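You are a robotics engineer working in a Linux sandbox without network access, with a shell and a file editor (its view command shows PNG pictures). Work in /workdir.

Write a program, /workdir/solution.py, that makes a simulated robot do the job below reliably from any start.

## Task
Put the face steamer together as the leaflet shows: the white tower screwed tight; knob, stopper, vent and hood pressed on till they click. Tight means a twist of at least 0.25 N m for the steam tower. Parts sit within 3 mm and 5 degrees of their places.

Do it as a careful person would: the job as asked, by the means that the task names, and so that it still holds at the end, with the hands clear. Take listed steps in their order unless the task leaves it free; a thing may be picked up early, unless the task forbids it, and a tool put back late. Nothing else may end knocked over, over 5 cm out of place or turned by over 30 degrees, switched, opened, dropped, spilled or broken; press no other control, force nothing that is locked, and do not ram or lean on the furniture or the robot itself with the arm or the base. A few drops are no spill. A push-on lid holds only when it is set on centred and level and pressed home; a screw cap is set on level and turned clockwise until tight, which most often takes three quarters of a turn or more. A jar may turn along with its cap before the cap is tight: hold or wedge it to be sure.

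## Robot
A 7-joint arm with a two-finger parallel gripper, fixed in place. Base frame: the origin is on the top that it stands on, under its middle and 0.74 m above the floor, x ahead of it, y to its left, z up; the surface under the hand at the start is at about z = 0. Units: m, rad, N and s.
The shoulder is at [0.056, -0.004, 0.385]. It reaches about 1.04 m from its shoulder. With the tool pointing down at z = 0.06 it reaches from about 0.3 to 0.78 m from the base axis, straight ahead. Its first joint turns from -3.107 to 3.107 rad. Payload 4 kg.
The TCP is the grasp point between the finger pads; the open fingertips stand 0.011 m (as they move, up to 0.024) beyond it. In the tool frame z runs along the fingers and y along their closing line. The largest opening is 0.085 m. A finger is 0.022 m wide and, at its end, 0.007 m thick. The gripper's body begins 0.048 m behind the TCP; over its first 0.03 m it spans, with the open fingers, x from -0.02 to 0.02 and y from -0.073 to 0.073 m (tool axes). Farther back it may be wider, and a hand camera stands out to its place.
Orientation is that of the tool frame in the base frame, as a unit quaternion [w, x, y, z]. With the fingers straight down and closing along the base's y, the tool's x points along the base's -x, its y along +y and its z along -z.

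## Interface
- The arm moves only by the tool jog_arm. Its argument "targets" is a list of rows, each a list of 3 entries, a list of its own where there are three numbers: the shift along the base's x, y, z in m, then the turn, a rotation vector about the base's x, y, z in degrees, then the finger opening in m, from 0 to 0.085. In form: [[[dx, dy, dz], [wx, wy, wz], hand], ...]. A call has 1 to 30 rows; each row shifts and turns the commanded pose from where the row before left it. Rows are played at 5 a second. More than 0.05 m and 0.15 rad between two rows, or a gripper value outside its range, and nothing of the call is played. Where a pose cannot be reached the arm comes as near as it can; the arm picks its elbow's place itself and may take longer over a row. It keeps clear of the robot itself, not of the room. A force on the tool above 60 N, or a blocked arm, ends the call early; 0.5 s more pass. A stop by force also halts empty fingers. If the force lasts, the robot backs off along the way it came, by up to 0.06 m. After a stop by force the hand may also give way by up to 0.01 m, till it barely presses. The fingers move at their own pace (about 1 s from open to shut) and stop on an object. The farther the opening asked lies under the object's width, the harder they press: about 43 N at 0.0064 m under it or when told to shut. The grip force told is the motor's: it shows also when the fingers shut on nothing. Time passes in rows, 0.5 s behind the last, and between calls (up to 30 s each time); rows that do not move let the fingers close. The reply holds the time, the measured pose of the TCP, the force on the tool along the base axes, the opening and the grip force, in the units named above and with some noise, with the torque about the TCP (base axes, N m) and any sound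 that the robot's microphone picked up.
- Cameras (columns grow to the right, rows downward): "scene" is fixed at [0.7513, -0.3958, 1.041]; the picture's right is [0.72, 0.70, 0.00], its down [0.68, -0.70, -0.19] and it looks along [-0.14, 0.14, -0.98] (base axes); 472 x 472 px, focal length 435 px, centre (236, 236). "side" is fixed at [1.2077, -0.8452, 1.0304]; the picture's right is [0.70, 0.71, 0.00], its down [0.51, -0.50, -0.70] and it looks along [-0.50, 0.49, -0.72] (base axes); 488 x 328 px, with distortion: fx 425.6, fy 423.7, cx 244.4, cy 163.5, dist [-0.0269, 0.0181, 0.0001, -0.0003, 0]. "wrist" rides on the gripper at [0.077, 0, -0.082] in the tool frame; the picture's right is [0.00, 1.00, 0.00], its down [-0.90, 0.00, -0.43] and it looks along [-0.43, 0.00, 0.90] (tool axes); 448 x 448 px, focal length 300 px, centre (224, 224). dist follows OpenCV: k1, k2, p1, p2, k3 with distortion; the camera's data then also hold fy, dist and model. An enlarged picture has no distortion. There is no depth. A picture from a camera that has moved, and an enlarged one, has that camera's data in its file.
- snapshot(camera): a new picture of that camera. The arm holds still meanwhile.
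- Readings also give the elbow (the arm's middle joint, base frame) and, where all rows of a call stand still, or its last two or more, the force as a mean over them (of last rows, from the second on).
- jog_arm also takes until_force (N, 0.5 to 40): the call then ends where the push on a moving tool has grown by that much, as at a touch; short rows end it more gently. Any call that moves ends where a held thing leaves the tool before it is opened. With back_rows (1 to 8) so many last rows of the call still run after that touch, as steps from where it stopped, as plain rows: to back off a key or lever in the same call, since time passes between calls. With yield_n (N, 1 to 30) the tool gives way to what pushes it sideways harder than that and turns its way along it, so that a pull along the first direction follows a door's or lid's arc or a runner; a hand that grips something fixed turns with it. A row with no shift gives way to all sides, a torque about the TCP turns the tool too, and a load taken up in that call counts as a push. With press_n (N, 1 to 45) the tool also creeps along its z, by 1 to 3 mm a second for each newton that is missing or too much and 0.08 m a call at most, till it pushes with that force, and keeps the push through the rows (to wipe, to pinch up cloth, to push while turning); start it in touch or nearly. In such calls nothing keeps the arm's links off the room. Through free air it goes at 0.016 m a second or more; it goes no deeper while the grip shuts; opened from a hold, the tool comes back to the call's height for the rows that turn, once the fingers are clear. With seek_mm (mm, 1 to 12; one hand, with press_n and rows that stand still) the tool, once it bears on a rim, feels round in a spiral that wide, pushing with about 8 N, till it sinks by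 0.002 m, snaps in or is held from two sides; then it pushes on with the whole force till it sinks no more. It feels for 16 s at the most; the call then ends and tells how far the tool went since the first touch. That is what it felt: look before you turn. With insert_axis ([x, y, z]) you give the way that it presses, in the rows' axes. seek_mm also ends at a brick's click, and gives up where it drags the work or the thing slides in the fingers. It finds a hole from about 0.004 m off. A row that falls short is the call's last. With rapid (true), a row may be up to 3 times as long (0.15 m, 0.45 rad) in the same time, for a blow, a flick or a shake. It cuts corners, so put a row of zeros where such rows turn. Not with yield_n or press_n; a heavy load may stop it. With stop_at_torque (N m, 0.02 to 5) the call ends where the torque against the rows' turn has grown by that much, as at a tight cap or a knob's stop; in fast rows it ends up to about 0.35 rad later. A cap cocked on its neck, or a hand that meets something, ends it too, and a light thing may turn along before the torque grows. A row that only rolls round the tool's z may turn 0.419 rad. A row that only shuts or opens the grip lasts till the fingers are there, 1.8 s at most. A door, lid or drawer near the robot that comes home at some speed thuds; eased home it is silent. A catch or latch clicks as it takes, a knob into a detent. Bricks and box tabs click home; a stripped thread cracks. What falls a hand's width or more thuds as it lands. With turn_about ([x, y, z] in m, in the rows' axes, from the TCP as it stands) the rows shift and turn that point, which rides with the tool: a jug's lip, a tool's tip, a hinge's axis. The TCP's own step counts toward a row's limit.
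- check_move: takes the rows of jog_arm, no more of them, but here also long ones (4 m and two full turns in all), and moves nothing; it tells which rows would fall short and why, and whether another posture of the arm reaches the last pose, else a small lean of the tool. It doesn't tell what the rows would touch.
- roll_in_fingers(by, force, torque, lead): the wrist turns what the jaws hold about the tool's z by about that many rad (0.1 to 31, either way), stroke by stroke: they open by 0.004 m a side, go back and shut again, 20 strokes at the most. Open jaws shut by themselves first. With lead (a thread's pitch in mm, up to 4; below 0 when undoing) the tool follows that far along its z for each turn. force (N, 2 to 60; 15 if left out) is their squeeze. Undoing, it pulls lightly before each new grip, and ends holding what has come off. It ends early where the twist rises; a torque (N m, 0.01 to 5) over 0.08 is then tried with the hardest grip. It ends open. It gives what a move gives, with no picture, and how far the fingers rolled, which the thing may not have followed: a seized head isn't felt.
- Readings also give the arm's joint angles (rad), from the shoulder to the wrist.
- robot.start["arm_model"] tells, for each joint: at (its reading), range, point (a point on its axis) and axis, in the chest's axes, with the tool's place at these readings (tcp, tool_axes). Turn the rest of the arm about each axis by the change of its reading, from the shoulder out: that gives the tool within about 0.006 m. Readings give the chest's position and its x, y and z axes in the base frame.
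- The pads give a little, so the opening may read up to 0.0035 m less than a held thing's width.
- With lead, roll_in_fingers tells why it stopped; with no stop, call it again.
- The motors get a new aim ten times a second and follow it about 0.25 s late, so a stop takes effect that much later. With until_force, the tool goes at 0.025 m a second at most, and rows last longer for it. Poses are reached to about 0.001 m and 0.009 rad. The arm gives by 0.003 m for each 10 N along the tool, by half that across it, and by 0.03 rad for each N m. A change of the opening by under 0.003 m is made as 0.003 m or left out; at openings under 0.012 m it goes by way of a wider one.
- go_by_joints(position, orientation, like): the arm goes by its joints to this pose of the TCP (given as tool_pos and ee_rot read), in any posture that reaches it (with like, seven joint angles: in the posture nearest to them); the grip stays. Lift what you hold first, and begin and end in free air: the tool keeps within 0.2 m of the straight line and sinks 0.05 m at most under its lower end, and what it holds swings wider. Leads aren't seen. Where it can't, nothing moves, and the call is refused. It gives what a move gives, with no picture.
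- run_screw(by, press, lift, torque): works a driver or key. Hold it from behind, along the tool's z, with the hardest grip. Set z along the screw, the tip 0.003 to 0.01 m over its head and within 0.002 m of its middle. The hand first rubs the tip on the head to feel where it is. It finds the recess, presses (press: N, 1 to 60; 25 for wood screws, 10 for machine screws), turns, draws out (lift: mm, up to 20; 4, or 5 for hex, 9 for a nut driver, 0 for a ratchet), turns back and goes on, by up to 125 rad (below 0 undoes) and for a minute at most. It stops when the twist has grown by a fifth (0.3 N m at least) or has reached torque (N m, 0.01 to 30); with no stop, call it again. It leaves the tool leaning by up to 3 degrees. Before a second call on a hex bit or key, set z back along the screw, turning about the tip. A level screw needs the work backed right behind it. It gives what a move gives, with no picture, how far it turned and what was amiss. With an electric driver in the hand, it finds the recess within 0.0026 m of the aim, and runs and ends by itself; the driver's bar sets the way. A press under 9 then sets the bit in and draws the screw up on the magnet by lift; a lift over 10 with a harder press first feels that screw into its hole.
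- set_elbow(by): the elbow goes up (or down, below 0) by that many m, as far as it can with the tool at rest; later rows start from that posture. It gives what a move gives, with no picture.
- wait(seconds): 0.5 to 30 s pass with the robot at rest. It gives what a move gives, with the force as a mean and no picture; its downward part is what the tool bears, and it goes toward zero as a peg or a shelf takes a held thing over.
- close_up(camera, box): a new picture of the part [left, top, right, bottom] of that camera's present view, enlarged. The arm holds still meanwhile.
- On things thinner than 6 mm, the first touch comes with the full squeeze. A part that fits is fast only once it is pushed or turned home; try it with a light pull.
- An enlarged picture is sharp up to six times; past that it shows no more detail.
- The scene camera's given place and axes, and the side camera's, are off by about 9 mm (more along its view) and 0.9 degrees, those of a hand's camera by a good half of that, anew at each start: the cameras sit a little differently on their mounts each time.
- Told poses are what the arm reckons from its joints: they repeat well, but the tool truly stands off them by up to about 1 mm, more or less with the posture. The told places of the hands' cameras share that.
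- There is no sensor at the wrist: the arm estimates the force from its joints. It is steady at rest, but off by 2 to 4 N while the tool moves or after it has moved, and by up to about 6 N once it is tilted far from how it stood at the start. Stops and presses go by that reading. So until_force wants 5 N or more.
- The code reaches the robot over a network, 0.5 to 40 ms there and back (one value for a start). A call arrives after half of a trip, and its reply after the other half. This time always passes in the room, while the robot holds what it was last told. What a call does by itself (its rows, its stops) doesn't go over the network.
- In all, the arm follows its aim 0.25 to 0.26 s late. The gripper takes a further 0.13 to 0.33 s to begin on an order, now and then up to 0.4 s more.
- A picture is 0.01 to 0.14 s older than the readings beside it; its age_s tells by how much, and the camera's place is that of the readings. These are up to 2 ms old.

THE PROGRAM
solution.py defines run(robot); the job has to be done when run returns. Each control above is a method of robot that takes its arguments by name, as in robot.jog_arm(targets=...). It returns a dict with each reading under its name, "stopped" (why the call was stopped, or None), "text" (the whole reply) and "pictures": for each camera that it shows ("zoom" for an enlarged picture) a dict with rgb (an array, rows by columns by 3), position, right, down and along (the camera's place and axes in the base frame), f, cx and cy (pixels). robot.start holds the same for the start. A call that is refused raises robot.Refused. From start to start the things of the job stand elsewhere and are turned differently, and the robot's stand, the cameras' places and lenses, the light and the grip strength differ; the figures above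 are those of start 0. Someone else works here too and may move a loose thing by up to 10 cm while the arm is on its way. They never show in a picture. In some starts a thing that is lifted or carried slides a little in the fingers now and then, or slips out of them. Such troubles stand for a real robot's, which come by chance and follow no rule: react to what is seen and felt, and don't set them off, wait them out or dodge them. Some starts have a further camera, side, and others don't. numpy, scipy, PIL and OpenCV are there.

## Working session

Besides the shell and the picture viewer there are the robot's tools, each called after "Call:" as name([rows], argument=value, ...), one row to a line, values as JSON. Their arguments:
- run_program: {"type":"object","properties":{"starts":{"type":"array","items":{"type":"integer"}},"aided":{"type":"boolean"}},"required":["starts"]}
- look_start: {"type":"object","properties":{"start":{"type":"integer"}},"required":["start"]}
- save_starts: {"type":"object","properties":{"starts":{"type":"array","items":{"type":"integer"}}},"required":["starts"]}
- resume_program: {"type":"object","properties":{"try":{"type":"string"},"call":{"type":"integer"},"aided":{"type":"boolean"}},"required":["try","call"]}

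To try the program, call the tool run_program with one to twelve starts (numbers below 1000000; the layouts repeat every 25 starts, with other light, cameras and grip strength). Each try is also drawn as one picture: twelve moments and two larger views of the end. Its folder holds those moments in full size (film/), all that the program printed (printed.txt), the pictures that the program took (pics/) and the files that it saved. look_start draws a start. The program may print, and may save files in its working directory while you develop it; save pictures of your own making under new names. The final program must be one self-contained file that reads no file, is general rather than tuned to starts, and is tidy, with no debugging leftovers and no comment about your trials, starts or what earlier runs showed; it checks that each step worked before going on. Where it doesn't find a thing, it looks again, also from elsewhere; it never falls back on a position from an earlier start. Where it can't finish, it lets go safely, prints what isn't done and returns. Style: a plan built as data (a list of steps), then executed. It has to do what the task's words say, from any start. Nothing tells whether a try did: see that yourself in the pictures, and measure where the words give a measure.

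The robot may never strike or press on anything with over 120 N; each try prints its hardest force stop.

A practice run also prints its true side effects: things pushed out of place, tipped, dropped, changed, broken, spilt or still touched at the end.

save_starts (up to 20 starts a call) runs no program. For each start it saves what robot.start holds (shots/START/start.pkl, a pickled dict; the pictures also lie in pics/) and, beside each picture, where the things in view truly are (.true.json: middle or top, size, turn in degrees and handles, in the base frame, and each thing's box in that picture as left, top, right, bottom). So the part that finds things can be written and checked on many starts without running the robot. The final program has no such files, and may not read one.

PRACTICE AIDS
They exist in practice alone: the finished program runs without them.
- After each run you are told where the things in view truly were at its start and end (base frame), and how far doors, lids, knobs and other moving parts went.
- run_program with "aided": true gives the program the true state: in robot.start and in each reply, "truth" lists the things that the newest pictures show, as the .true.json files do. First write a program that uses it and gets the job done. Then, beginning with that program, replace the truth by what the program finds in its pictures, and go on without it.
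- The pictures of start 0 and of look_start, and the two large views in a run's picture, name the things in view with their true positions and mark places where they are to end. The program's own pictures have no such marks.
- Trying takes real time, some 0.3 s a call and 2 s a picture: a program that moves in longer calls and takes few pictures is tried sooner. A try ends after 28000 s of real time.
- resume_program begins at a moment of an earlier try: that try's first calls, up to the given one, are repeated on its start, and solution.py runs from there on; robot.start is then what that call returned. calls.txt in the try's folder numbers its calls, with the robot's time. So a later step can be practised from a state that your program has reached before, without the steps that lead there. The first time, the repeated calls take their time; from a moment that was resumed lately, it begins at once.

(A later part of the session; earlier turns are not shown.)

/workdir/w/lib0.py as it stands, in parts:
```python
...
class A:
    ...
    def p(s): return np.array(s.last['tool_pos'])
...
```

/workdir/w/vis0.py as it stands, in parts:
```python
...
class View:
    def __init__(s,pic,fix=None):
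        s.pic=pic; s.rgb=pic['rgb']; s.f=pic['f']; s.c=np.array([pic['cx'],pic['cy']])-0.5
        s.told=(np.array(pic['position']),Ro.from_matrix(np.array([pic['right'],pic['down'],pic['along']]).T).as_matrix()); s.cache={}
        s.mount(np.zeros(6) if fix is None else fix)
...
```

View /workdir/w/a.png

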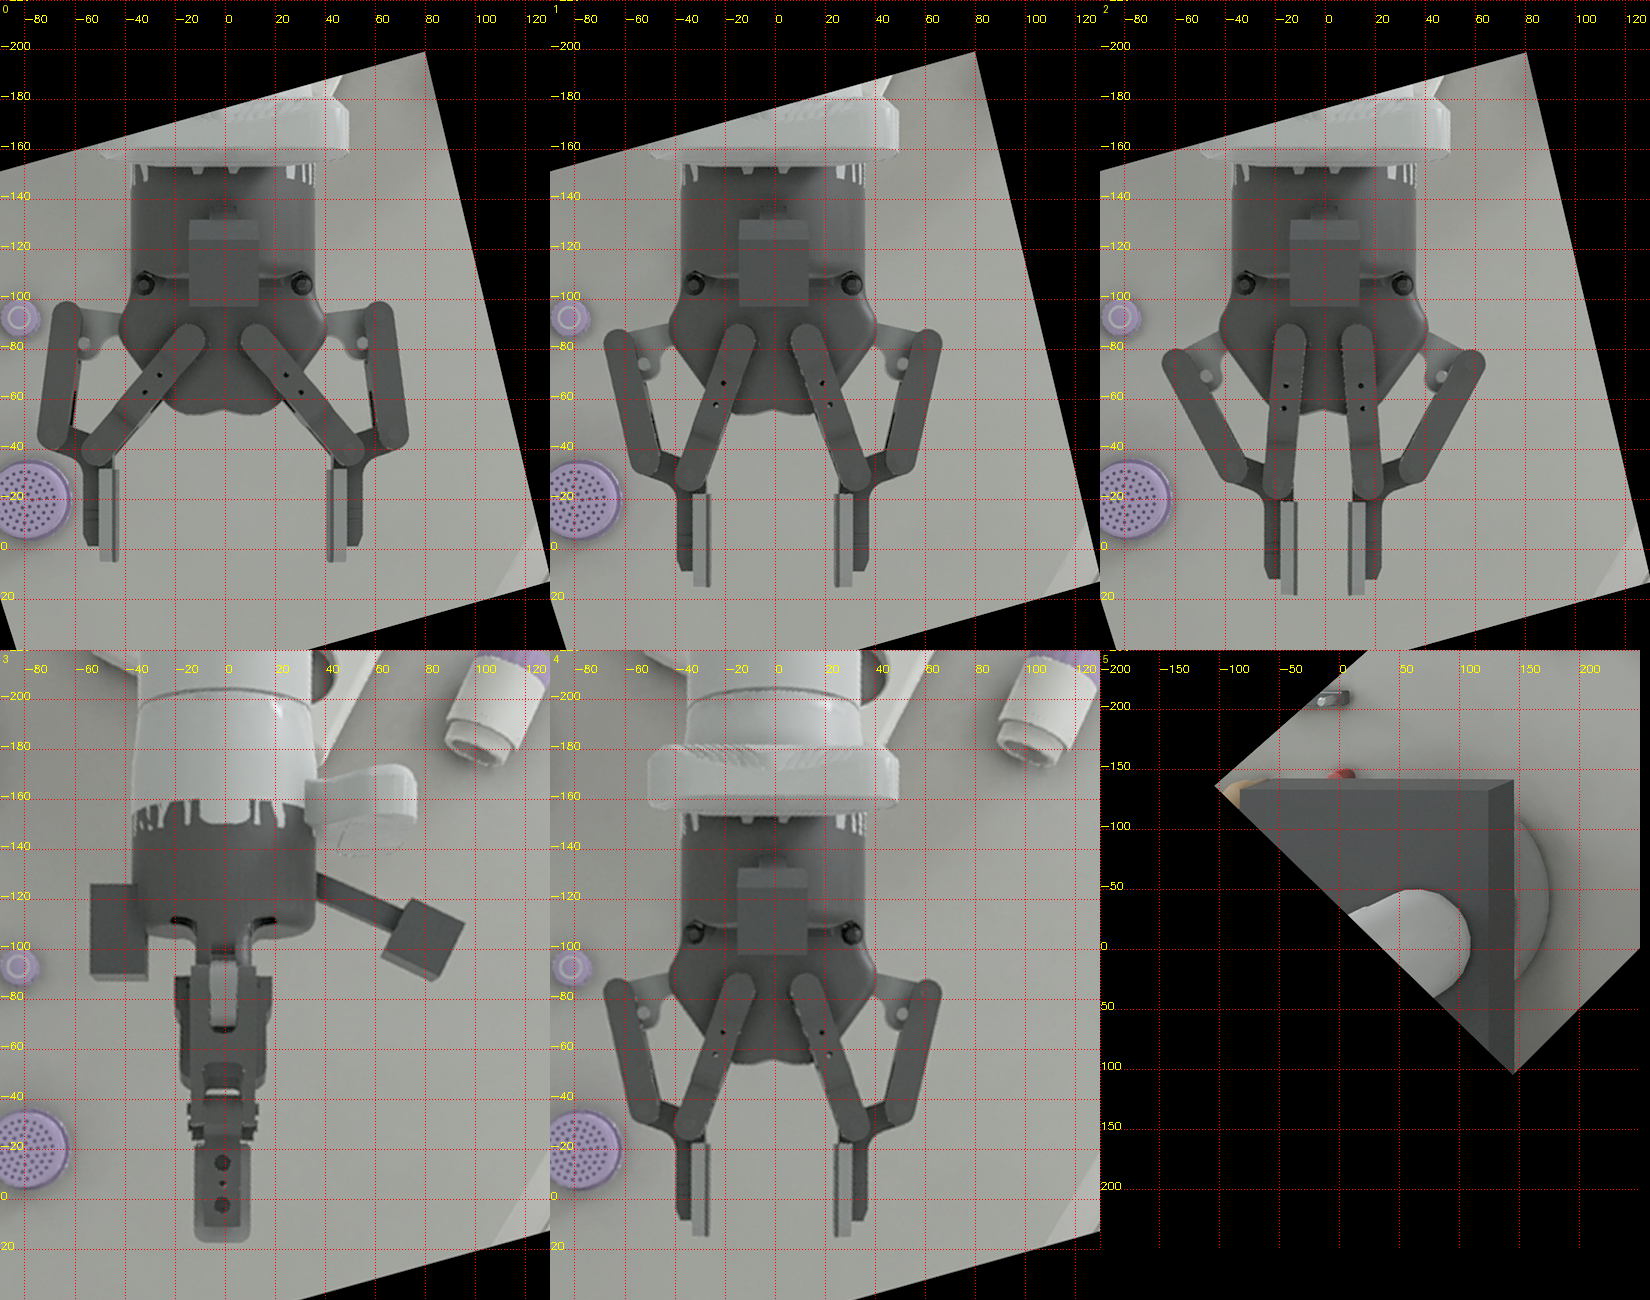

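```bash
mkdir -p /workdir/w/src; cd /workdir/w/src; cat > 1_geometry.py <<'E'
"""Put the face steamer together as its leaflet shows.

The things are found by matching models of their shapes to the edges and colours in the pictures.
Grasps and paths are chosen against those models, and PLAN lists the leaflet's steps.
Lengths are in metres, except in the tables of shapes, which are in millimetres.
"""
import itertools
from collections import namedtuple
from functools import lru_cache

import cv2
import numpy as np
from scipy.spatial.transform import Rotation

MM = 0.001
DEG = np.pi / 180
UP = np.array([0.0, 0.0, 1.0])


class Setback(Exception):
    """Something did not work as planned; the step may be tried again."""


# ------------------------------------------------------------------------------------- geometry

def norm(v):
    return np.linalg.norm(v, axis=-1)


def unit(v):
    return v / np.maximum(norm(v), 1e-12)[..., None]


def wrap(angle):
    return (angle + np.pi) % (2 * np.pi) - np.pi


def turn(vector):
    return Rotation.from_rotvec(vector).as_matrix()


def turn_between(R_from, R_to):
    return Rotation.from_matrix(R_to @ R_from.T).as_rotvec()


def about_z(angle):
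    c, s = np.cos(angle), np.sin(angle)
    return np.array([[c, -s, 0], [s, c, 0], [0, 0, 1]])


def about_y(angle):
    c, s = np.cos(angle), np.sin(angle)
    return np.array([[c, 0, s], [0, 1, 0], [-s, 0, c]])


def swing_to(axis):
    """The shortest turn, as a rotation vector, that takes the z axis to this one."""
    side = np.cross(UP, axis)
    return unit(side) * np.arctan2(norm(side), axis[2])


class Pose(namedtuple("Pose", "p R")):
    """A place and an orientation."""

    def out(self, points):
        return points @ self.R.T + self.p

    def into(self, points):
        return (points - self.p) @ self.R

    def times(self, other):
        return Pose(self.out(other.p), self.R @ other.R)

    def inverse(self):
        return Pose(-self.p @ self.R, self.R.T)

    def shifted(self, shift):
        return Pose(self.p + shift, self.R)

    def turned(self, vector, centre):
        R = turn(vector)
        return Pose(centre + R @ (self.p - centre), R @ self.R)


def sample(image, u, v):
    """The image's interpolated values at columns u and rows v."""
    shape, count = u.shape + image.shape[2:], u.size
    if count == 0:
        return np.zeros(shape, np.float32)
    width = min(count, 4096)
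    maps = [np.resize(a.astype(np.float32), (-(-count // width), width)) for a in (u, v)]
    values = cv2.remap(image, *maps, cv2.INTER_LINEAR, borderMode=cv2.BORDER_REPLICATE)
    return values.reshape((-1,) + image.shape[2:])[:count].reshape(shape)


def box_distance(points, centre, half):
    over = np.abs(points - centre) - half
    return norm(np.maximum(over, 0)) + np.minimum(over.max(-1), 0)


def line_points(a, b, step):
    """Points along a straight edge, and its direction at each."""
    count = max(1, int(norm(b - a) / step))
    share = (np.arange(count)[:, None] + 0.5) / count
    return a + (b - a) * share, np.tile(unit(b - a), (count, 1))


def ring_points(radius, height, step):
    """Points round a level circle, and its direction at each."""
    angle = np.linspace(0, 2 * np.pi, max(8, int(2 * np.pi * radius / step)), endpoint=False)
    c, s = np.cos(angle), np.sin(angle)
    return np.stack([radius * c, radius * s, 0 * c + height], 1), np.stack([-s, c, 0 * c], 1)


def joined(pieces):
    return tuple(np.vstack(column) for column in zip(*pieces))


class Lathe:
    """A round shape: a (radius, height) profile, listed anticlockwise, and lines painted on it."""

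    CELL = 0.00025
    RIM = 0.004

    def __init__(self, profile, lines=()):
        start = np.array(profile, float) * MM
        end = np.roll(start, -1, 0)
        normal = unit(end - start)[:, ::-1] * [1, -1]
        sharp = ((normal * np.roll(normal, 1, 0)).sum(1) < 0.9) & (start[:, 0] > 0)
        self.rings = np.vstack([start[sharp], np.reshape(lines, (-1, 2)) * MM])
        self.walls = [wall for wall in zip(start, end, normal) if wall[0][0] + wall[1][0] > 0]
        self.radius, self.height = start.max(0)
        self.centre = UP * self.height / 2
        self.size = np.hypot(self.radius, self.height / 2)
        self.field = self.distance_field()
        rings = [ring_points(*a + (b - a) * t, 0.005)[0] for a, b, _ in self.walls
                 for t in np.arange(0, 1, 0.005 / norm(b - a))]
        self.skin = np.vstack(rings)

    def distance_field(self):
        r, z = np.meshgrid(np.arange(0, self.radius + self.RIM, self.CELL),
                           np.arange(-self.RIM, self.height + self.RIM, self.CELL))
        grid = np.stack([r, z], -1)
        distance, inside = np.ones(r.shape), np.zeros(r.shape, bool)
        for a, b, _ in self.walls:
            share = np.clip((grid - a) @ (b - a) / norm(b - a) ** 2, 0, 1)
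            distance = np.minimum(distance, norm(grid - a - share[..., None] * (b - a)))
            if a[1] != b[1]:
                crossing = a[0] + (z - a[1]) / (b[1] - a[1]) * (b[0] - a[0])
                inside ^= ((a[1] > z) != (b[1] > z)) & (r < crossing)
        return np.where(inside, -distance, distance).astype(np.float32)

    def distance(self, points):
        u = np.hypot(points[..., 0], points[..., 1]) / self.CELL
        v = (points[..., 2] + self.RIM) / self.CELL
        near_u, near_v = np.minimum(u, self.field.shape[1] - 1), np.clip(v, 0, len(self.field) - 1)
        return sample(self.field, near_u, near_v) + np.hypot(u - near_u, v - near_v) * self.CELL

    def outline(self, eye, step):
        """Points and directions of the edges that can show to an eye at this place."""
        pieces = [ring_points(r, z, step) for r, z in self.rings]
        away, side = max(np.hypot(eye[0], eye[1]), 1e-6), np.arctan2(eye[1], eye[0])
        for a, b, normal in self.walls:
            if normal[0] > 0.05 and norm(b - a) > step:
                cosine = (a[0] - normal[1] * (eye[2] - a[1]) / normal[0]) / away
                for sign in (-1, 1) if abs(cosine) < 1 else ():
                    plane = np.array([about_z(side + sign * np.arccos(cosine))[:, 0], UP])
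                    pieces.append(line_points(a @ plane, b @ plane, step))
        return joined(pieces)

E
cat > 2_shapes.py <<'E'

# ------------------------------------------------------------------------------------- the things

class SteamerBase:
    """A rounded box with the boiler's neck, the knob's shaft and the tank's well on top."""

    NECK = np.array([-42, 8, 52]) * MM
    SHAFT = np.array([8, -37, 52]) * MM
    WELL = np.array([50, 12, 28]) * MM
    ROUNDING = 0.0063
    MIDDLE = np.array([0, 0, 26.7]) * MM
    CORE = np.array([92.2, 56.2, 25.3]) * MM - ROUNDING
    centre, size, radius, height = MIDDLE, 0.11, 0.108, 0.072

    def __init__(self):
        self.fittings = [
            (self.NECK, Lathe([(16.4, 0), (21.2, 0), (21.2, 18.5), (19.7, 20), (17.9, 20),
                               (16.4, 18.5)])),
            (self.SHAFT, Lathe([(0, 0), (11.3, 0), (11.3, 0.9), (10.7, 1.5), (3, 1.5), (3, 9.5),
                                (2.2, 10.3), (0, 10.3)]))]
        self.hollows = [
            (self.WELL, Lathe([(0, 0), (25.6, 0), (25.6, 22.5), (27.1, 24), (27.1, 27), (0, 27)])),
            (self.NECK - UP * 0.02, Lathe([(0, 0), (16.4, 0), (16.4, 23), (0, 23)]))]

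    def distance(self, points):
        distance = box_distance(points, self.MIDDLE, self.CORE) - self.ROUNDING
        for place, hollow in self.hollows:
            distance = np.maximum(distance, -hollow.distance(points - place))
        for place, fitting in self.fittings:
            distance = np.minimum(distance, fitting.distance(points - place))
        return distance

    def outline(self, eye, step):
        pieces = []
        for place, fitting in self.fittings:
            points, directions = fitting.outline(eye - place, step)
            pieces.append((points + place, directions))
        for radius, height in self.hollows[0][1].rings[:3]:
            points, directions = ring_points(radius, height, step)
            pieces.append((points + self.WELL, directions))
        axes = np.eye(3)
        for i, a, b, sign in itertools.product(range(3), (-1, 1), (-1, 1), (-1, 1)):
            u, v, along = axes[i - 1] * a, axes[i - 2] * b, axes[i] * self.CORE
            middle = self.MIDDLE + (u + v) * self.CORE
            sight = (eye - middle) * (1 - axes[i])
            sine = min(1, self.ROUNDING / norm(sight))
            normal = unit(sight) * sine + sign * np.cross(axes[i], unit(sight)) * np.sqrt(1 - sine ** 2)
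            if normal @ u >= 0 and normal @ v >= 0:
                middle = middle + normal * self.ROUNDING
                pieces.append(line_points(middle - along, middle + along, step))
        return joined(pieces)


class Leaflet:
    """A card on a folded stand. It faces -y, and the wall is behind it."""

    HALF_WIDTH, HALF_DEPTH = 0.21, 0.0965
    centre, size, radius, height = UP * 0.133, 0.27, 0.23, 0.265
    FACE = unit(np.array([0, -0.265, 0.186]))

    def distance(self, points):
        x, y, z = np.moveaxis(points, -1, 0)
        front = (points + [0, self.HALF_DEPTH, 0]) @ self.FACE
        card = np.max([np.abs(x) - self.HALF_WIDTH, front, z - self.height, -y - self.HALF_DEPTH], 0)
        return np.minimum(card, self.HALF_DEPTH + 0.01 - y)


SHAPES = {
    "base": SteamerBase(),
    "leaflet": Leaflet(),
    "knob": Lathe([(0, 6), (3.2, 6), (3.2, 0), (12.6, 0), (12.6, 15.9), (0, 15.9)],
                  [(6.7, 15.9), (7.9, 15.9)]),
    "filter": Lathe([(0, 0), (15.3, 0), (16, 0.7), (16, 33.3), (6, 33.3), (6, 56.8), (4.8, 58),
                     (0, 58)], [(16, 29.9)]),
    "seal": Lathe([(21.5, 0.9), (22.4, 0), (26.3, 0), (27.1, 0.8), (27.1, 7.2), (26.3, 8),
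                   (22.4, 8), (21.5, 7.1)]),
    "tower": Lathe([(22.3, 0), (26.8, 0), (26.8, 62), (22, 62), (22, 74), (18.2, 74), (17, 72.8),
                    (17, 56), (22.3, 56)], [(26.8, 16.4)]),
    "cup": Lathe([(0, 0), (15.8, 0), (16.4, 0.6), (16.4, 22.2), (20.1, 22.2), (20.1, 29.9),
                  (14.5, 29.9), (13.2, 28.6), (13.2, 4), (0, 4)]),
    "wick": Lathe([(0, 0), (11.4, 0), (12.6, 1.2), (12.6, 34.8), (11.4, 36), (0, 36)]),
    "tank": Lathe([(0, 0), (24, 0), (25.2, 1.2), (25.2, 73.3), (21.6, 80.5), (13.2, 83.3),
                   (13.2, 92), (10.8, 92), (10.8, 60), (0, 60)]),
    "stopper": Lathe([(0, 0), (9.8, 0), (10.6, 0.8), (10.6, 9), (15, 9), (15, 18.5), (13.6, 19.9),
                      (0, 19.9)]),
    "vent": Lathe([(22.4, 0), (29, 0), (29, 3), (25.4, 3), (25.4, 34), (24.4, 35), (0, 35), (0, 32),
                   (22.4, 32)]),
    "hood": Lathe([(26, 0), (29.2, 0), (29.2, 13.8), (53.2, 54), (53.2, 65.1), (52.3, 66),
                   (50.2, 66), (50.2, 53.8), (26, 13.8)]),
}

# How a part is held: the width between the pads, the band of heights that they bear on, how far
# down the fingertips may go when the part is to be fitted, and the pads' distance from its axis.
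Hold = namedtuple("Hold", "width low high fitting offset")
HOLDS = {name: Hold(*np.array(values) * MM) for name, values in {
    "knob": (25.6, 2.5, 16, 3, 0),
    "filter": (12, 35, 58, 42, 0),
    "seal": (54, 1.8, 8, 1.8, 0),
    "tower": (53.6, 28, 62, 32, 0),
    "cup": (40, 14, 30, 23.5, 0),
    "wick": (25, 10, 34, 27.5, 0),
    "tank": (50.4, 42, 73, 48, 0),
    "stopper": (30, 5, 18, 10.5, 0),
    "vent": (50.6, 7, 33, 10, 0),
    "hood": (4, 55, 66, 55, 51.3),
}.items()}


class Thing:
    """A shape at a pose."""

    def __init__(self, name, pose):
        self.name, self.shape, self.pose = name, SHAPES[name], pose

    @property
    def centre(self):
        return self.pose.out(self.shape.centre)

    @property
    def tilt(self):
        return np.arccos(np.clip(self.pose.R[2, 2], -1, 1))

    def distance(self, points):
        return self.shape.distance(self.pose.into(points))


# ------------------------------------------------------------------------------------- the robot

SHOULDER = np.array([0.06, 0.0, 0.385])
UPPER_ARM, FOREARM, WRIST_TO_TCP = 0.4208, 0.3143, 0.3095
WRIST_RANGE = (0.256, 0.722)
STAND = (np.array([-0.09, 0.0, 0.0]), np.array([0.215, 0.125, 0.1]))
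CAMERA = Pose(np.array([0.077, 0.0, -0.082]),
              np.column_stack([[0, 1, 0], unit(np.array([-0.903, 0, -0.43])),
                               unit(np.array([-0.43, 0, 0.903]))]))
FINGERS_DOWN = np.diag([1.0, -1.0, -1.0])
OPEN = 0.085


def fingertip(gap):
    """How far the fingertips stand beyond the TCP."""
    return np.interp(gap / MM, (0, 12, 25, 40, 55, 70, 85),
                     (23.9, 24.1, 23.7, 22.3, 19.8, 16.2, 10.8)) * MM


@lru_cache(None)
def hand_boxes(gap_mm):
    """The hand as boxes (centre, half size) in the tool frame; the first four are the fingers."""
    y, z = gap_mm / 2, fingertip(gap_mm * MM) / MM
    paired = [(11, y, y + 7, z - 38, z), (7.5, y + 7, y + 14, z - 46, z - 6),
              (18, y + 1, y + 14, z - 50, z - 38), (14, y + 14, y + 32, z - 60, z - 41)]
    spans = [((-x, x), sorted((s * y0, s * y1)), (z0, z1))
             for x, y0, y1, z0, z1 in paired for s in (-1, 1)]
    spans += [((-20, 20), (-70, 70), (-96, -48)), ((-38, 38), (-38, 38), (-160, -97)),
              ((36, 97), (-16, 16), (-120, -80)), ((-56, -32), (-18, 18), (-121, -81)),
              ((30, 78), (-50, 50), (-172, -133)), ((-42, 42), (-42, 42), (-350, -160))]
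    spans = np.array(spans) * MM
    return list(zip(spans.mean(2), (spans[..., 1] - spans[..., 0]) / 2))


@lru_cache(None)
def hand_skin(gap_mm):
    """Points on the hand's surface, and for each whether it lies on a finger."""
    points, on_finger = [], []
    for index, (centre, half) in enumerate(hand_boxes(gap_mm)):
        step = 0.008 if index < 4 else 0.014 if index < 9 else 0.025
        sides = [np.linspace(-1, 1, int(np.ceil(2 * h / step)) + 1) for h in half]
        grid = np.array(list(itertools.product(*sides)))
        points.append(centre + half * grid[np.abs(grid).max(1) == 1])
        on_finger += [index < 4] * len(points[-1])
    return np.vstack(points), np.array(on_finger)


def bearing(point):
    """The direction of a point as seen from the arm's first joint."""
    return np.arctan2(point[1] - SHOULDER[1], point[0] - SHOULDER[0])


def tool_axes(heading, lean=0.0):
    """The tool with its camera on the side of this heading and the fingers leaning that way."""
    return about_z(heading) @ about_y(-lean) @ FINGERS_DOWN


def posture(tool):
    """The joint angles that reach this pose with the elbow up, or None."""
    wrist = tool.p - WRIST_TO_TCP * tool.R[:, 2] - SHOULDER
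    span = norm(wrist)
    if not WRIST_RANGE[0] <= span <= WRIST_RANGE[1]:
        return None
    first = np.arctan2(wrist[1], wrist[0])
    elbow = np.arccos((span ** 2 - UPPER_ARM ** 2 - FOREARM ** 2) / (2 * UPPER_ARM * FOREARM))
    second = (np.arctan2(norm(wrist[:2]), wrist[2])
              - np.arctan2(FOREARM * np.sin(elbow), UPPER_ARM + FOREARM * np.cos(elbow)))
    rest = (about_z(first) @ about_y(second + elbow)).T @ tool.R @ about_z(np.pi)
    roll = np.arctan(rest[1, 2] / (rest[0, 2] + 1e-9)) if norm(rest[:2, 2]) > 0.02 else 0.0
    rest = about_z(-roll) @ rest
    bend = np.arctan2(rest[0, 2], rest[2, 2])
    twist = -np.arctan2(rest[1, 0], rest[1, 1])
    if abs(bend) > 1.92 or abs(twist) > 2.75:
        return None
    return np.array([first, second, 0, elbow, -roll, bend, twist])


def to_polar(tool):
    """A pose as bearing, radius, height, lean (two numbers) and twist, which blend well on a path."""
    side = bearing(tool.p)
    R = about_z(-side) @ tool.R @ FINGERS_DOWN
    lean = swing_to(R[:, 2])
    twist = turn(-lean) @ R
    return np.array([side, norm((tool.p - SHOULDER)[:2]), tool.p[2], lean[0], lean[1],
                     np.arctan2(twist[1, 0], twist[0, 0])])


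def from_polar(polar):
    """The pose for these polar numbers, drawn in or pushed out as far as the arm's reach demands."""
    side, radius, height, lean_x, lean_y, twist = polar
    R = turn([lean_x, lean_y, 0]) @ about_z(twist) @ FINGERS_DOWN
    back = WRIST_TO_TCP * R[:, 2]
    across = back[1] ** 2 + (height - back[2] - SHOULDER[2]) ** 2
    near, far = (back[0] + np.sqrt(max(span ** 2 - across, 0.1 ** 2))
                 for span in (WRIST_RANGE[0] + 1e-5, WRIST_RANGE[1] - 1e-5))
    place = about_z(side) @ [np.clip(radius, near, far), 0, height] + SHOULDER * [1, 1, 0]
    return Pose(place, about_z(side) @ R)

E
cat > 3_vision.py <<'E'

# ------------------------------------------------------------------------------------- vision

class View:
    """A picture and its camera. `mount` holds the camera's offset from its told pose."""

    def __init__(self, picture, mount, gap=None):
        self.rgb, self.f, self.mount, self.gap = picture["rgb"], picture["f"], mount, gap
        self.middle = np.array([picture["cx"], picture["cy"]]) - 0.5
        axes = np.column_stack([picture[key] for key in ("right", "down", "along")])
        self.told = Pose(np.array(picture["position"]), Rotation.from_matrix(axes).as_matrix())
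        self.tool = None if gap is None else self.told.times(CAMERA.inverse())
        self.gradients = {}

    @property
    def eye(self):
        return self.told.times(Pose(self.mount[:3], turn(self.mount[3:])))

    def project(self, points):
        local = self.eye.into(points)
        return self.middle + self.f * local[..., :2] / np.maximum(local[..., 2:], 1e-3)

    def at_height(self, pixels, height):
        """Where the rays through these pixels come down to this height."""
        eye = self.eye
        flat = (pixels - self.middle) / self.f
        rays = np.concatenate([flat, np.ones_like(flat[..., :1])], -1) @ eye.R.T
        return eye.p + rays * (height - eye.p[2]) / np.minimum(rays[..., 2:], -1e-3)

    def shows(self, pixels, border=3):
        return ((pixels > border) & (pixels < np.array(self.rgb.shape[1::-1]) - 1 - border)).all(-1)

    def pixel_size(self, point):
        return max(self.eye.into(point)[2], 0.02) / self.f

    def blur_for(self, length, point):
        """The blur, in pixels, for matching edges to about this length at this point."""
        return 2 ** (round(2 * np.log2(max(1.0, length / self.pixel_size(point)))) / 2)

    def normals(self, points, directions):
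        along = unit(self.project(points + directions * 1e-4) - self.project(points))
        return along[..., ::-1] * [-1, 1]

    def edge_strength(self, pixels, normals, blur):
        """How surely (0 to 1) and how strongly an edge with this normal passes each pixel."""
        if blur not in self.gradients:
            light = np.log(self.rgb.astype(np.float32) + 20)
            band = cv2.GaussianBlur(light, (0, 0), blur) - cv2.GaussianBlur(light, (0, 0), 3 * blur)
            slopes = [cv2.Sobel(band, cv2.CV_32F, *order, scale=blur / 2) for order in ((1, 0), (0, 1))]
            self.gradients[blur] = slopes, max(0.025, 3 * np.median(np.abs(slopes[0][::3, ::3])))
        slopes, noise = self.gradients[blur]
        dx, dy = (sample(slope, pixels[..., 0], pixels[..., 1]) for slope in slopes)
        nx, ny = normals[..., :1].astype(np.float32), normals[..., 1:].astype(np.float32)
        strength = np.maximum(norm(dx * nx + dy * ny) - norm(dy * nx - dx * ny), 0) / 3 ** 0.5
        return strength ** 2 / (strength ** 2 + noise ** 2), strength

    def nearest_edges(self, pixels, normals, blur):
        """The offset along each normal to the most likely edge nearby, and a weight for it."""
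        steps = np.linspace(-3, 3, 13)
        probes = pixels[:, None] + normals[:, None] * steps[:, None] * blur
        sure, strength = self.edge_strength(probes, normals[:, None], blur)
        before, here, after = strength[:, :-2], strength[:, 1:-1], strength[:, 2:]
        peak = (here >= before) & (here > after)
        best = np.arange(len(pixels)), np.argmax(peak * here * np.exp(-steps[1:-1] ** 2 / 6), 1)
        between = (before - after)[best] / np.minimum((before - 2 * here + after)[best], -1e-9) / 4
        return (steps[1:-1][best[1]] + between * peak[best]) * blur, (peak * sure[:, 1:-1])[best]

    def unhidden(self, points, thing, others):
        """Which of a thing's points the camera sees past the thing itself, others and the hand."""
        eye = self.eye.p
        rays = unit(eye - points)[:, None]
        depths = np.r_[np.arange(0.0006, 0.004, 0.0008), np.arange(0.004, 2 * thing.shape.size, 0.003)]
        seen = thing.distance(points[:, None] + rays * depths[:, None]).min(1) > -0.00015
        for other in others:
            if other.name not in (thing.name, "leaflet"):
                nearest = (rays[:, 0] * (other.centre - points)).sum(1)
                passing = points + rays[:, 0] * np.maximum(nearest, 0)[:, None]
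                close = seen & (norm(passing - other.centre) < other.shape.size)
                depths = np.arange(-other.shape.size, other.shape.size, 0.003)
                depths = np.maximum(nearest[close, None] + depths, 0.002)
                probes = points[close, None] + rays[close] * depths[..., None]
                seen[close] = other.distance(probes).min(1) > 0.0004
        if self.tool is not None:
            seen &= ~self.behind_hand(points)
        return seen

    def behind_hand(self, points):
        start = self.tool.into(self.eye.p)
        ray = self.tool.into(points) - start + 1e-9
        hidden = np.zeros(len(points), bool)
        for centre, half in hand_boxes(round(self.gap / MM))[:9]:
            ends = [(centre + sign * (half + 0.001) - start) / ray for sign in (-1, 1)]
            enter, leave = np.minimum(*ends).max(1), np.maximum(*ends).min(1)
            hidden |= (enter < leave) & (enter < 1) & (leave > 0)
        return hidden

    def edges(self, thing, others, count):
        """Points on a thing's visible edges, their directions, and the share not hidden or cut off."""
        step = 20 * thing.shape.size / count
        points, directions = thing.shape.outline(thing.pose.into(self.eye.p), step)
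        points, directions = thing.pose.out(points), directions @ thing.pose.R.T
        seen = self.unhidden(points, thing, others) & self.shows(self.project(points))
        return points[seen], directions[seen], seen.sum() / count


def freedom(shift, spin=(0, 0, 0), axes=np.eye(3)):
    """How far a fit may be expected to shift (mm) and turn (degrees) a thing along these axes."""
    return np.kron(np.eye(2), axes) * np.r_[np.multiply(shift, MM), np.multiply(spin, DEG)]


ON_TABLE = freedom((10, 10, 0), (0, 0, 10))
COARSE, FINE = (0.002, 0.002, 0.001, 0.0005, 0.0005), (0.0005, 0.00025, 0.00025, 0.00025)


def refine(thing, views, others, free, lengths, mount_free=None):
    """Move a thing, and with mount_free the views' camera too, till its edges lie on the pictures'."""
    spread = np.zeros(6) if mount_free is None else mount_free
    total = np.zeros(12)
    for length in lengths:
        slopes, offsets, weights, blurs = [], [], [], []
        for view in views:
            points, directions, _ = view.edges(thing, others, 400)
            if len(points) < 10:
                continue
            eye, blur = view.eye, view.blur_for(length, thing.centre)
            normals = view.normals(points, directions)
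            offset, weight = view.nearest_edges(view.project(points), normals, blur)
            local = eye.into(points)
            pull = np.c_[normals, -(normals * local[:, :2]).sum(1) / local[:, 2]] * view.f / local[:, 2:]
            world = pull @ eye.R.T
            slopes.append(np.c_[np.c_[world, np.cross(points - thing.centre, world)] @ free,
                                -np.c_[pull, np.cross(local, pull)] * spread])
            offsets.append(offset)
            weights.append(weight)
            blurs.append(np.full(len(points), blur))
        if not slopes:
            return
        blur = np.concatenate(blurs)
        slope, offset = np.vstack(slopes) / blur[:, None], np.concatenate(offsets) / blur
        step = np.zeros(12)
        for _ in range(6):
            weight = 0.5 * np.concatenate(weights) / (1 + ((offset - slope @ step) / 0.7) ** 2)
            step = np.linalg.solve(slope.T @ (slope * weight[:, None]) + np.eye(12),
                                   slope.T @ (weight * offset) - total)
        total += step
        move = free @ step[:6]
        thing.pose = thing.pose.turned(move[3:], thing.centre).shifted(move[:3])
        views[0].mount += spread * step[6:]


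def edge_match(thing, view, others, length=0.0005):
    """The share of a thing's visible edges that the picture shows, and how much of it is in view."""
    points, directions, share = view.edges(thing, others, 300)
    if len(points) < 10:
        return 0.0, 0.0
    blur = view.blur_for(length, thing.centre)
    offset, weight = view.nearest_edges(view.project(points), view.normals(points, directions), blur)
    return (weight * np.exp(-(offset / blur) ** 2 / 2)).mean(), share


def best_shifts(thing, view, others, reach, step, axes=np.eye(3)[:2], count=3):
    """The shifts along two axes, within reach, at which a thing's edges match best, with scores."""
    points, directions, _ = view.edges(thing, others, 110)
    if len(points) < 10:
        return []
    line = np.arange(-int(reach / step), int(reach / step) + 1) * step
    shifts = np.stack(np.meshgrid(line, line), -1) @ axes
    pixels = view.project(points + shifts[:, :, None])
    blur = view.blur_for(0.6 * step, thing.centre)
    sure, strength = view.edge_strength(pixels, view.normals(points, directions), blur)
    scores = ((sure + strength / (strength + 0.2)) * view.shows(pixels)).mean(-1).astype(np.float32)
    peaks = np.argwhere(scores >= cv2.dilate(scores, np.ones((5, 5))))
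    peaks = sorted(map(tuple, peaks), key=lambda peak: -scores[peak])[:count]
    return [(scores[peak], shifts[peak]) for peak in peaks]

E
cat > 4_arm.py <<'E'

# ------------------------------------------------------------------------------------- the arm

def blend(start, end, step=0.04, angle=0.13):
    """Poses along the straight line from one pose to another, without the first."""
    shift, spin = end.p - start.p, turn_between(start.R, end.R)
    count = int(max(norm(shift) / step, norm(spin) / angle)) + 1
    return [Pose(start.p + shift * t, turn(spin * t) @ start.R) for t in np.arange(1, count + 1) / count]


def sweep(start, end):
    """Poses from one set of polar numbers to another, each a row's length at most from the last."""
    shares = np.linspace(0, 1, 13)
    poses = [from_polar(start + (end - start) * t) for t in shares]
    rows = np.cumsum([0] + [1e-6 + max(norm(b.p - a.p) / 0.036, norm(turn_between(a.R, b.R)) / 0.12)
                            for a, b in zip(poses, poses[1:])])
    marks = np.linspace(0, rows[-1], int(rows[-1]) + 2)[1:]
    return [from_polar(start + (end - start) * t) for t in np.interp(marks, rows, shares)]


class Arm:
    """The robot's controls. `aim` is the commanded pose, `tool` the measured one."""

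    def __init__(self, robot):
        self.robot, self.reading = robot, robot.start
        self.aim, self.grip = self.tool, min(OPEN, self.gap)
        self.mounts = {"wrist": np.zeros(6), "scene": np.zeros(6)}
        self.lenses = {name: robot.start["pictures"][name] for name in self.mounts}
        self.clicked = False

    @property
    def tool(self):
        w, x, y, z = self.reading["ee_rot"]
        return Pose(np.array(self.reading["tool_pos"]), Rotation.from_quat([x, y, z, w]).as_matrix())

    @property
    def gap(self):
        return self.reading["finger_gap"]

    @property
    def force(self):
        return np.array(self.reading["contact_force"])

    def call(self, control, **arguments):
        self.reading = getattr(self.robot, control)(**arguments)
        self.clicked |= "click" in self.reading["text"].lower()

    def follow(self, poses, **options):
        """Go through these poses; returns why the arm stopped early, or None."""
        poses = [pose for a, b in zip([self.aim] + poses, poses) for pose in blend(a, b, 0.049, 0.145)]
        for first in range(0, len(poses), 30):
            rows = []
            for pose in poses[first:first + 30]:
                rows.append([(pose.p - self.aim.p).tolist(),
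                             (turn_between(self.aim.R, pose.R) / DEG).tolist(), float(self.grip)])
                self.aim = pose
            self.call("jog_arm", targets=rows, **options)
            if self.reading["stopped"] or "press_n" in options:
                self.aim = self.tool
                return self.reading["stopped"]
        return None

    def move(self, poses):
        """Go through these poses in free air."""
        stopped = self.follow(poses)
        if not stopped and norm(self.tool.p - self.aim.p) > 0.003:
            stopped = self.follow([self.aim] * 2)
        if stopped or norm(self.tool.p - self.aim.p) > 0.005 or norm(turn_between(self.tool.R, self.aim.R)) > 0.06:
            self.aim = self.tool
            raise Setback(f"the arm did not get where it should ({stopped or 'it fell short'})")

    def shift(self, shift, step=0.03):
        self.move(blend(self.aim, self.aim.shifted(shift), step))

    def trim(self, goal, tries=3):
        """Correct the aim till the measured pose is the goal."""
        for _ in range(tries):
            shift, spin = goal.p - self.tool.p, turn_between(self.tool.R, goal.R)
            if norm(shift[:2]) < 0.00025 and abs(shift[2]) < 0.0006 and norm(spin) < 0.012:
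                break
            self.move(blend(self.aim, Pose(self.aim.p + shift, turn(spin) @ self.aim.R), 0.02))

    def feel(self, shift, force=8.0, step=0.002):
        """Move slowly till the tool meets something; returns whether it did."""
        return bool(self.follow(blend(self.aim, self.aim.shifted(shift), step), until_force=force))

    def press(self, force, rows=6, **options):
        """Push straight down with this force."""
        return self.follow([self.aim] * rows, press_n=force, insert_axis=[0, 0, -1], **options)

    def set_grip(self, gap):
        self.grip = float(np.clip(gap, 0, OPEN))
        self.follow([self.aim])

    def jump(self, goal):
        """Go to a pose by the joints, in the posture with the elbow up."""
        x, y, z, w = Rotation.from_matrix(goal.R).as_quat().tolist()
        self.call("go_by_joints", position=goal.p.tolist(), orientation=[w, x, y, z],
                  like=posture(goal).tolist())
        self.aim = self.tool

    def look(self, camera="wrist", at=None, size=None):
        """A new picture, if asked enlarged to show a ball of this size round that point."""
        mount, gap = self.mounts[camera], self.gap if camera == "wrist" else None
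        if at is None:
            return View(self.robot.snapshot(camera=camera)["pictures"][camera], mount, gap)
        whole = View(self.lenses[camera], mount)
        if camera == "wrist":
            whole.told = self.tool.times(CAMERA)
        extent = np.array(whole.rgb.shape[1::-1])
        half = np.clip(size / whole.pixel_size(at), extent.min() / 12, extent.min() / 2)
        middle = np.clip(whole.project(at), half, extent - half)
        reply = self.robot.close_up(camera=camera, box=np.r_[middle - half, middle + half].tolist())
        return View(reply["pictures"]["zoom"], mount, gap)

E
```

```text
(no output)
```

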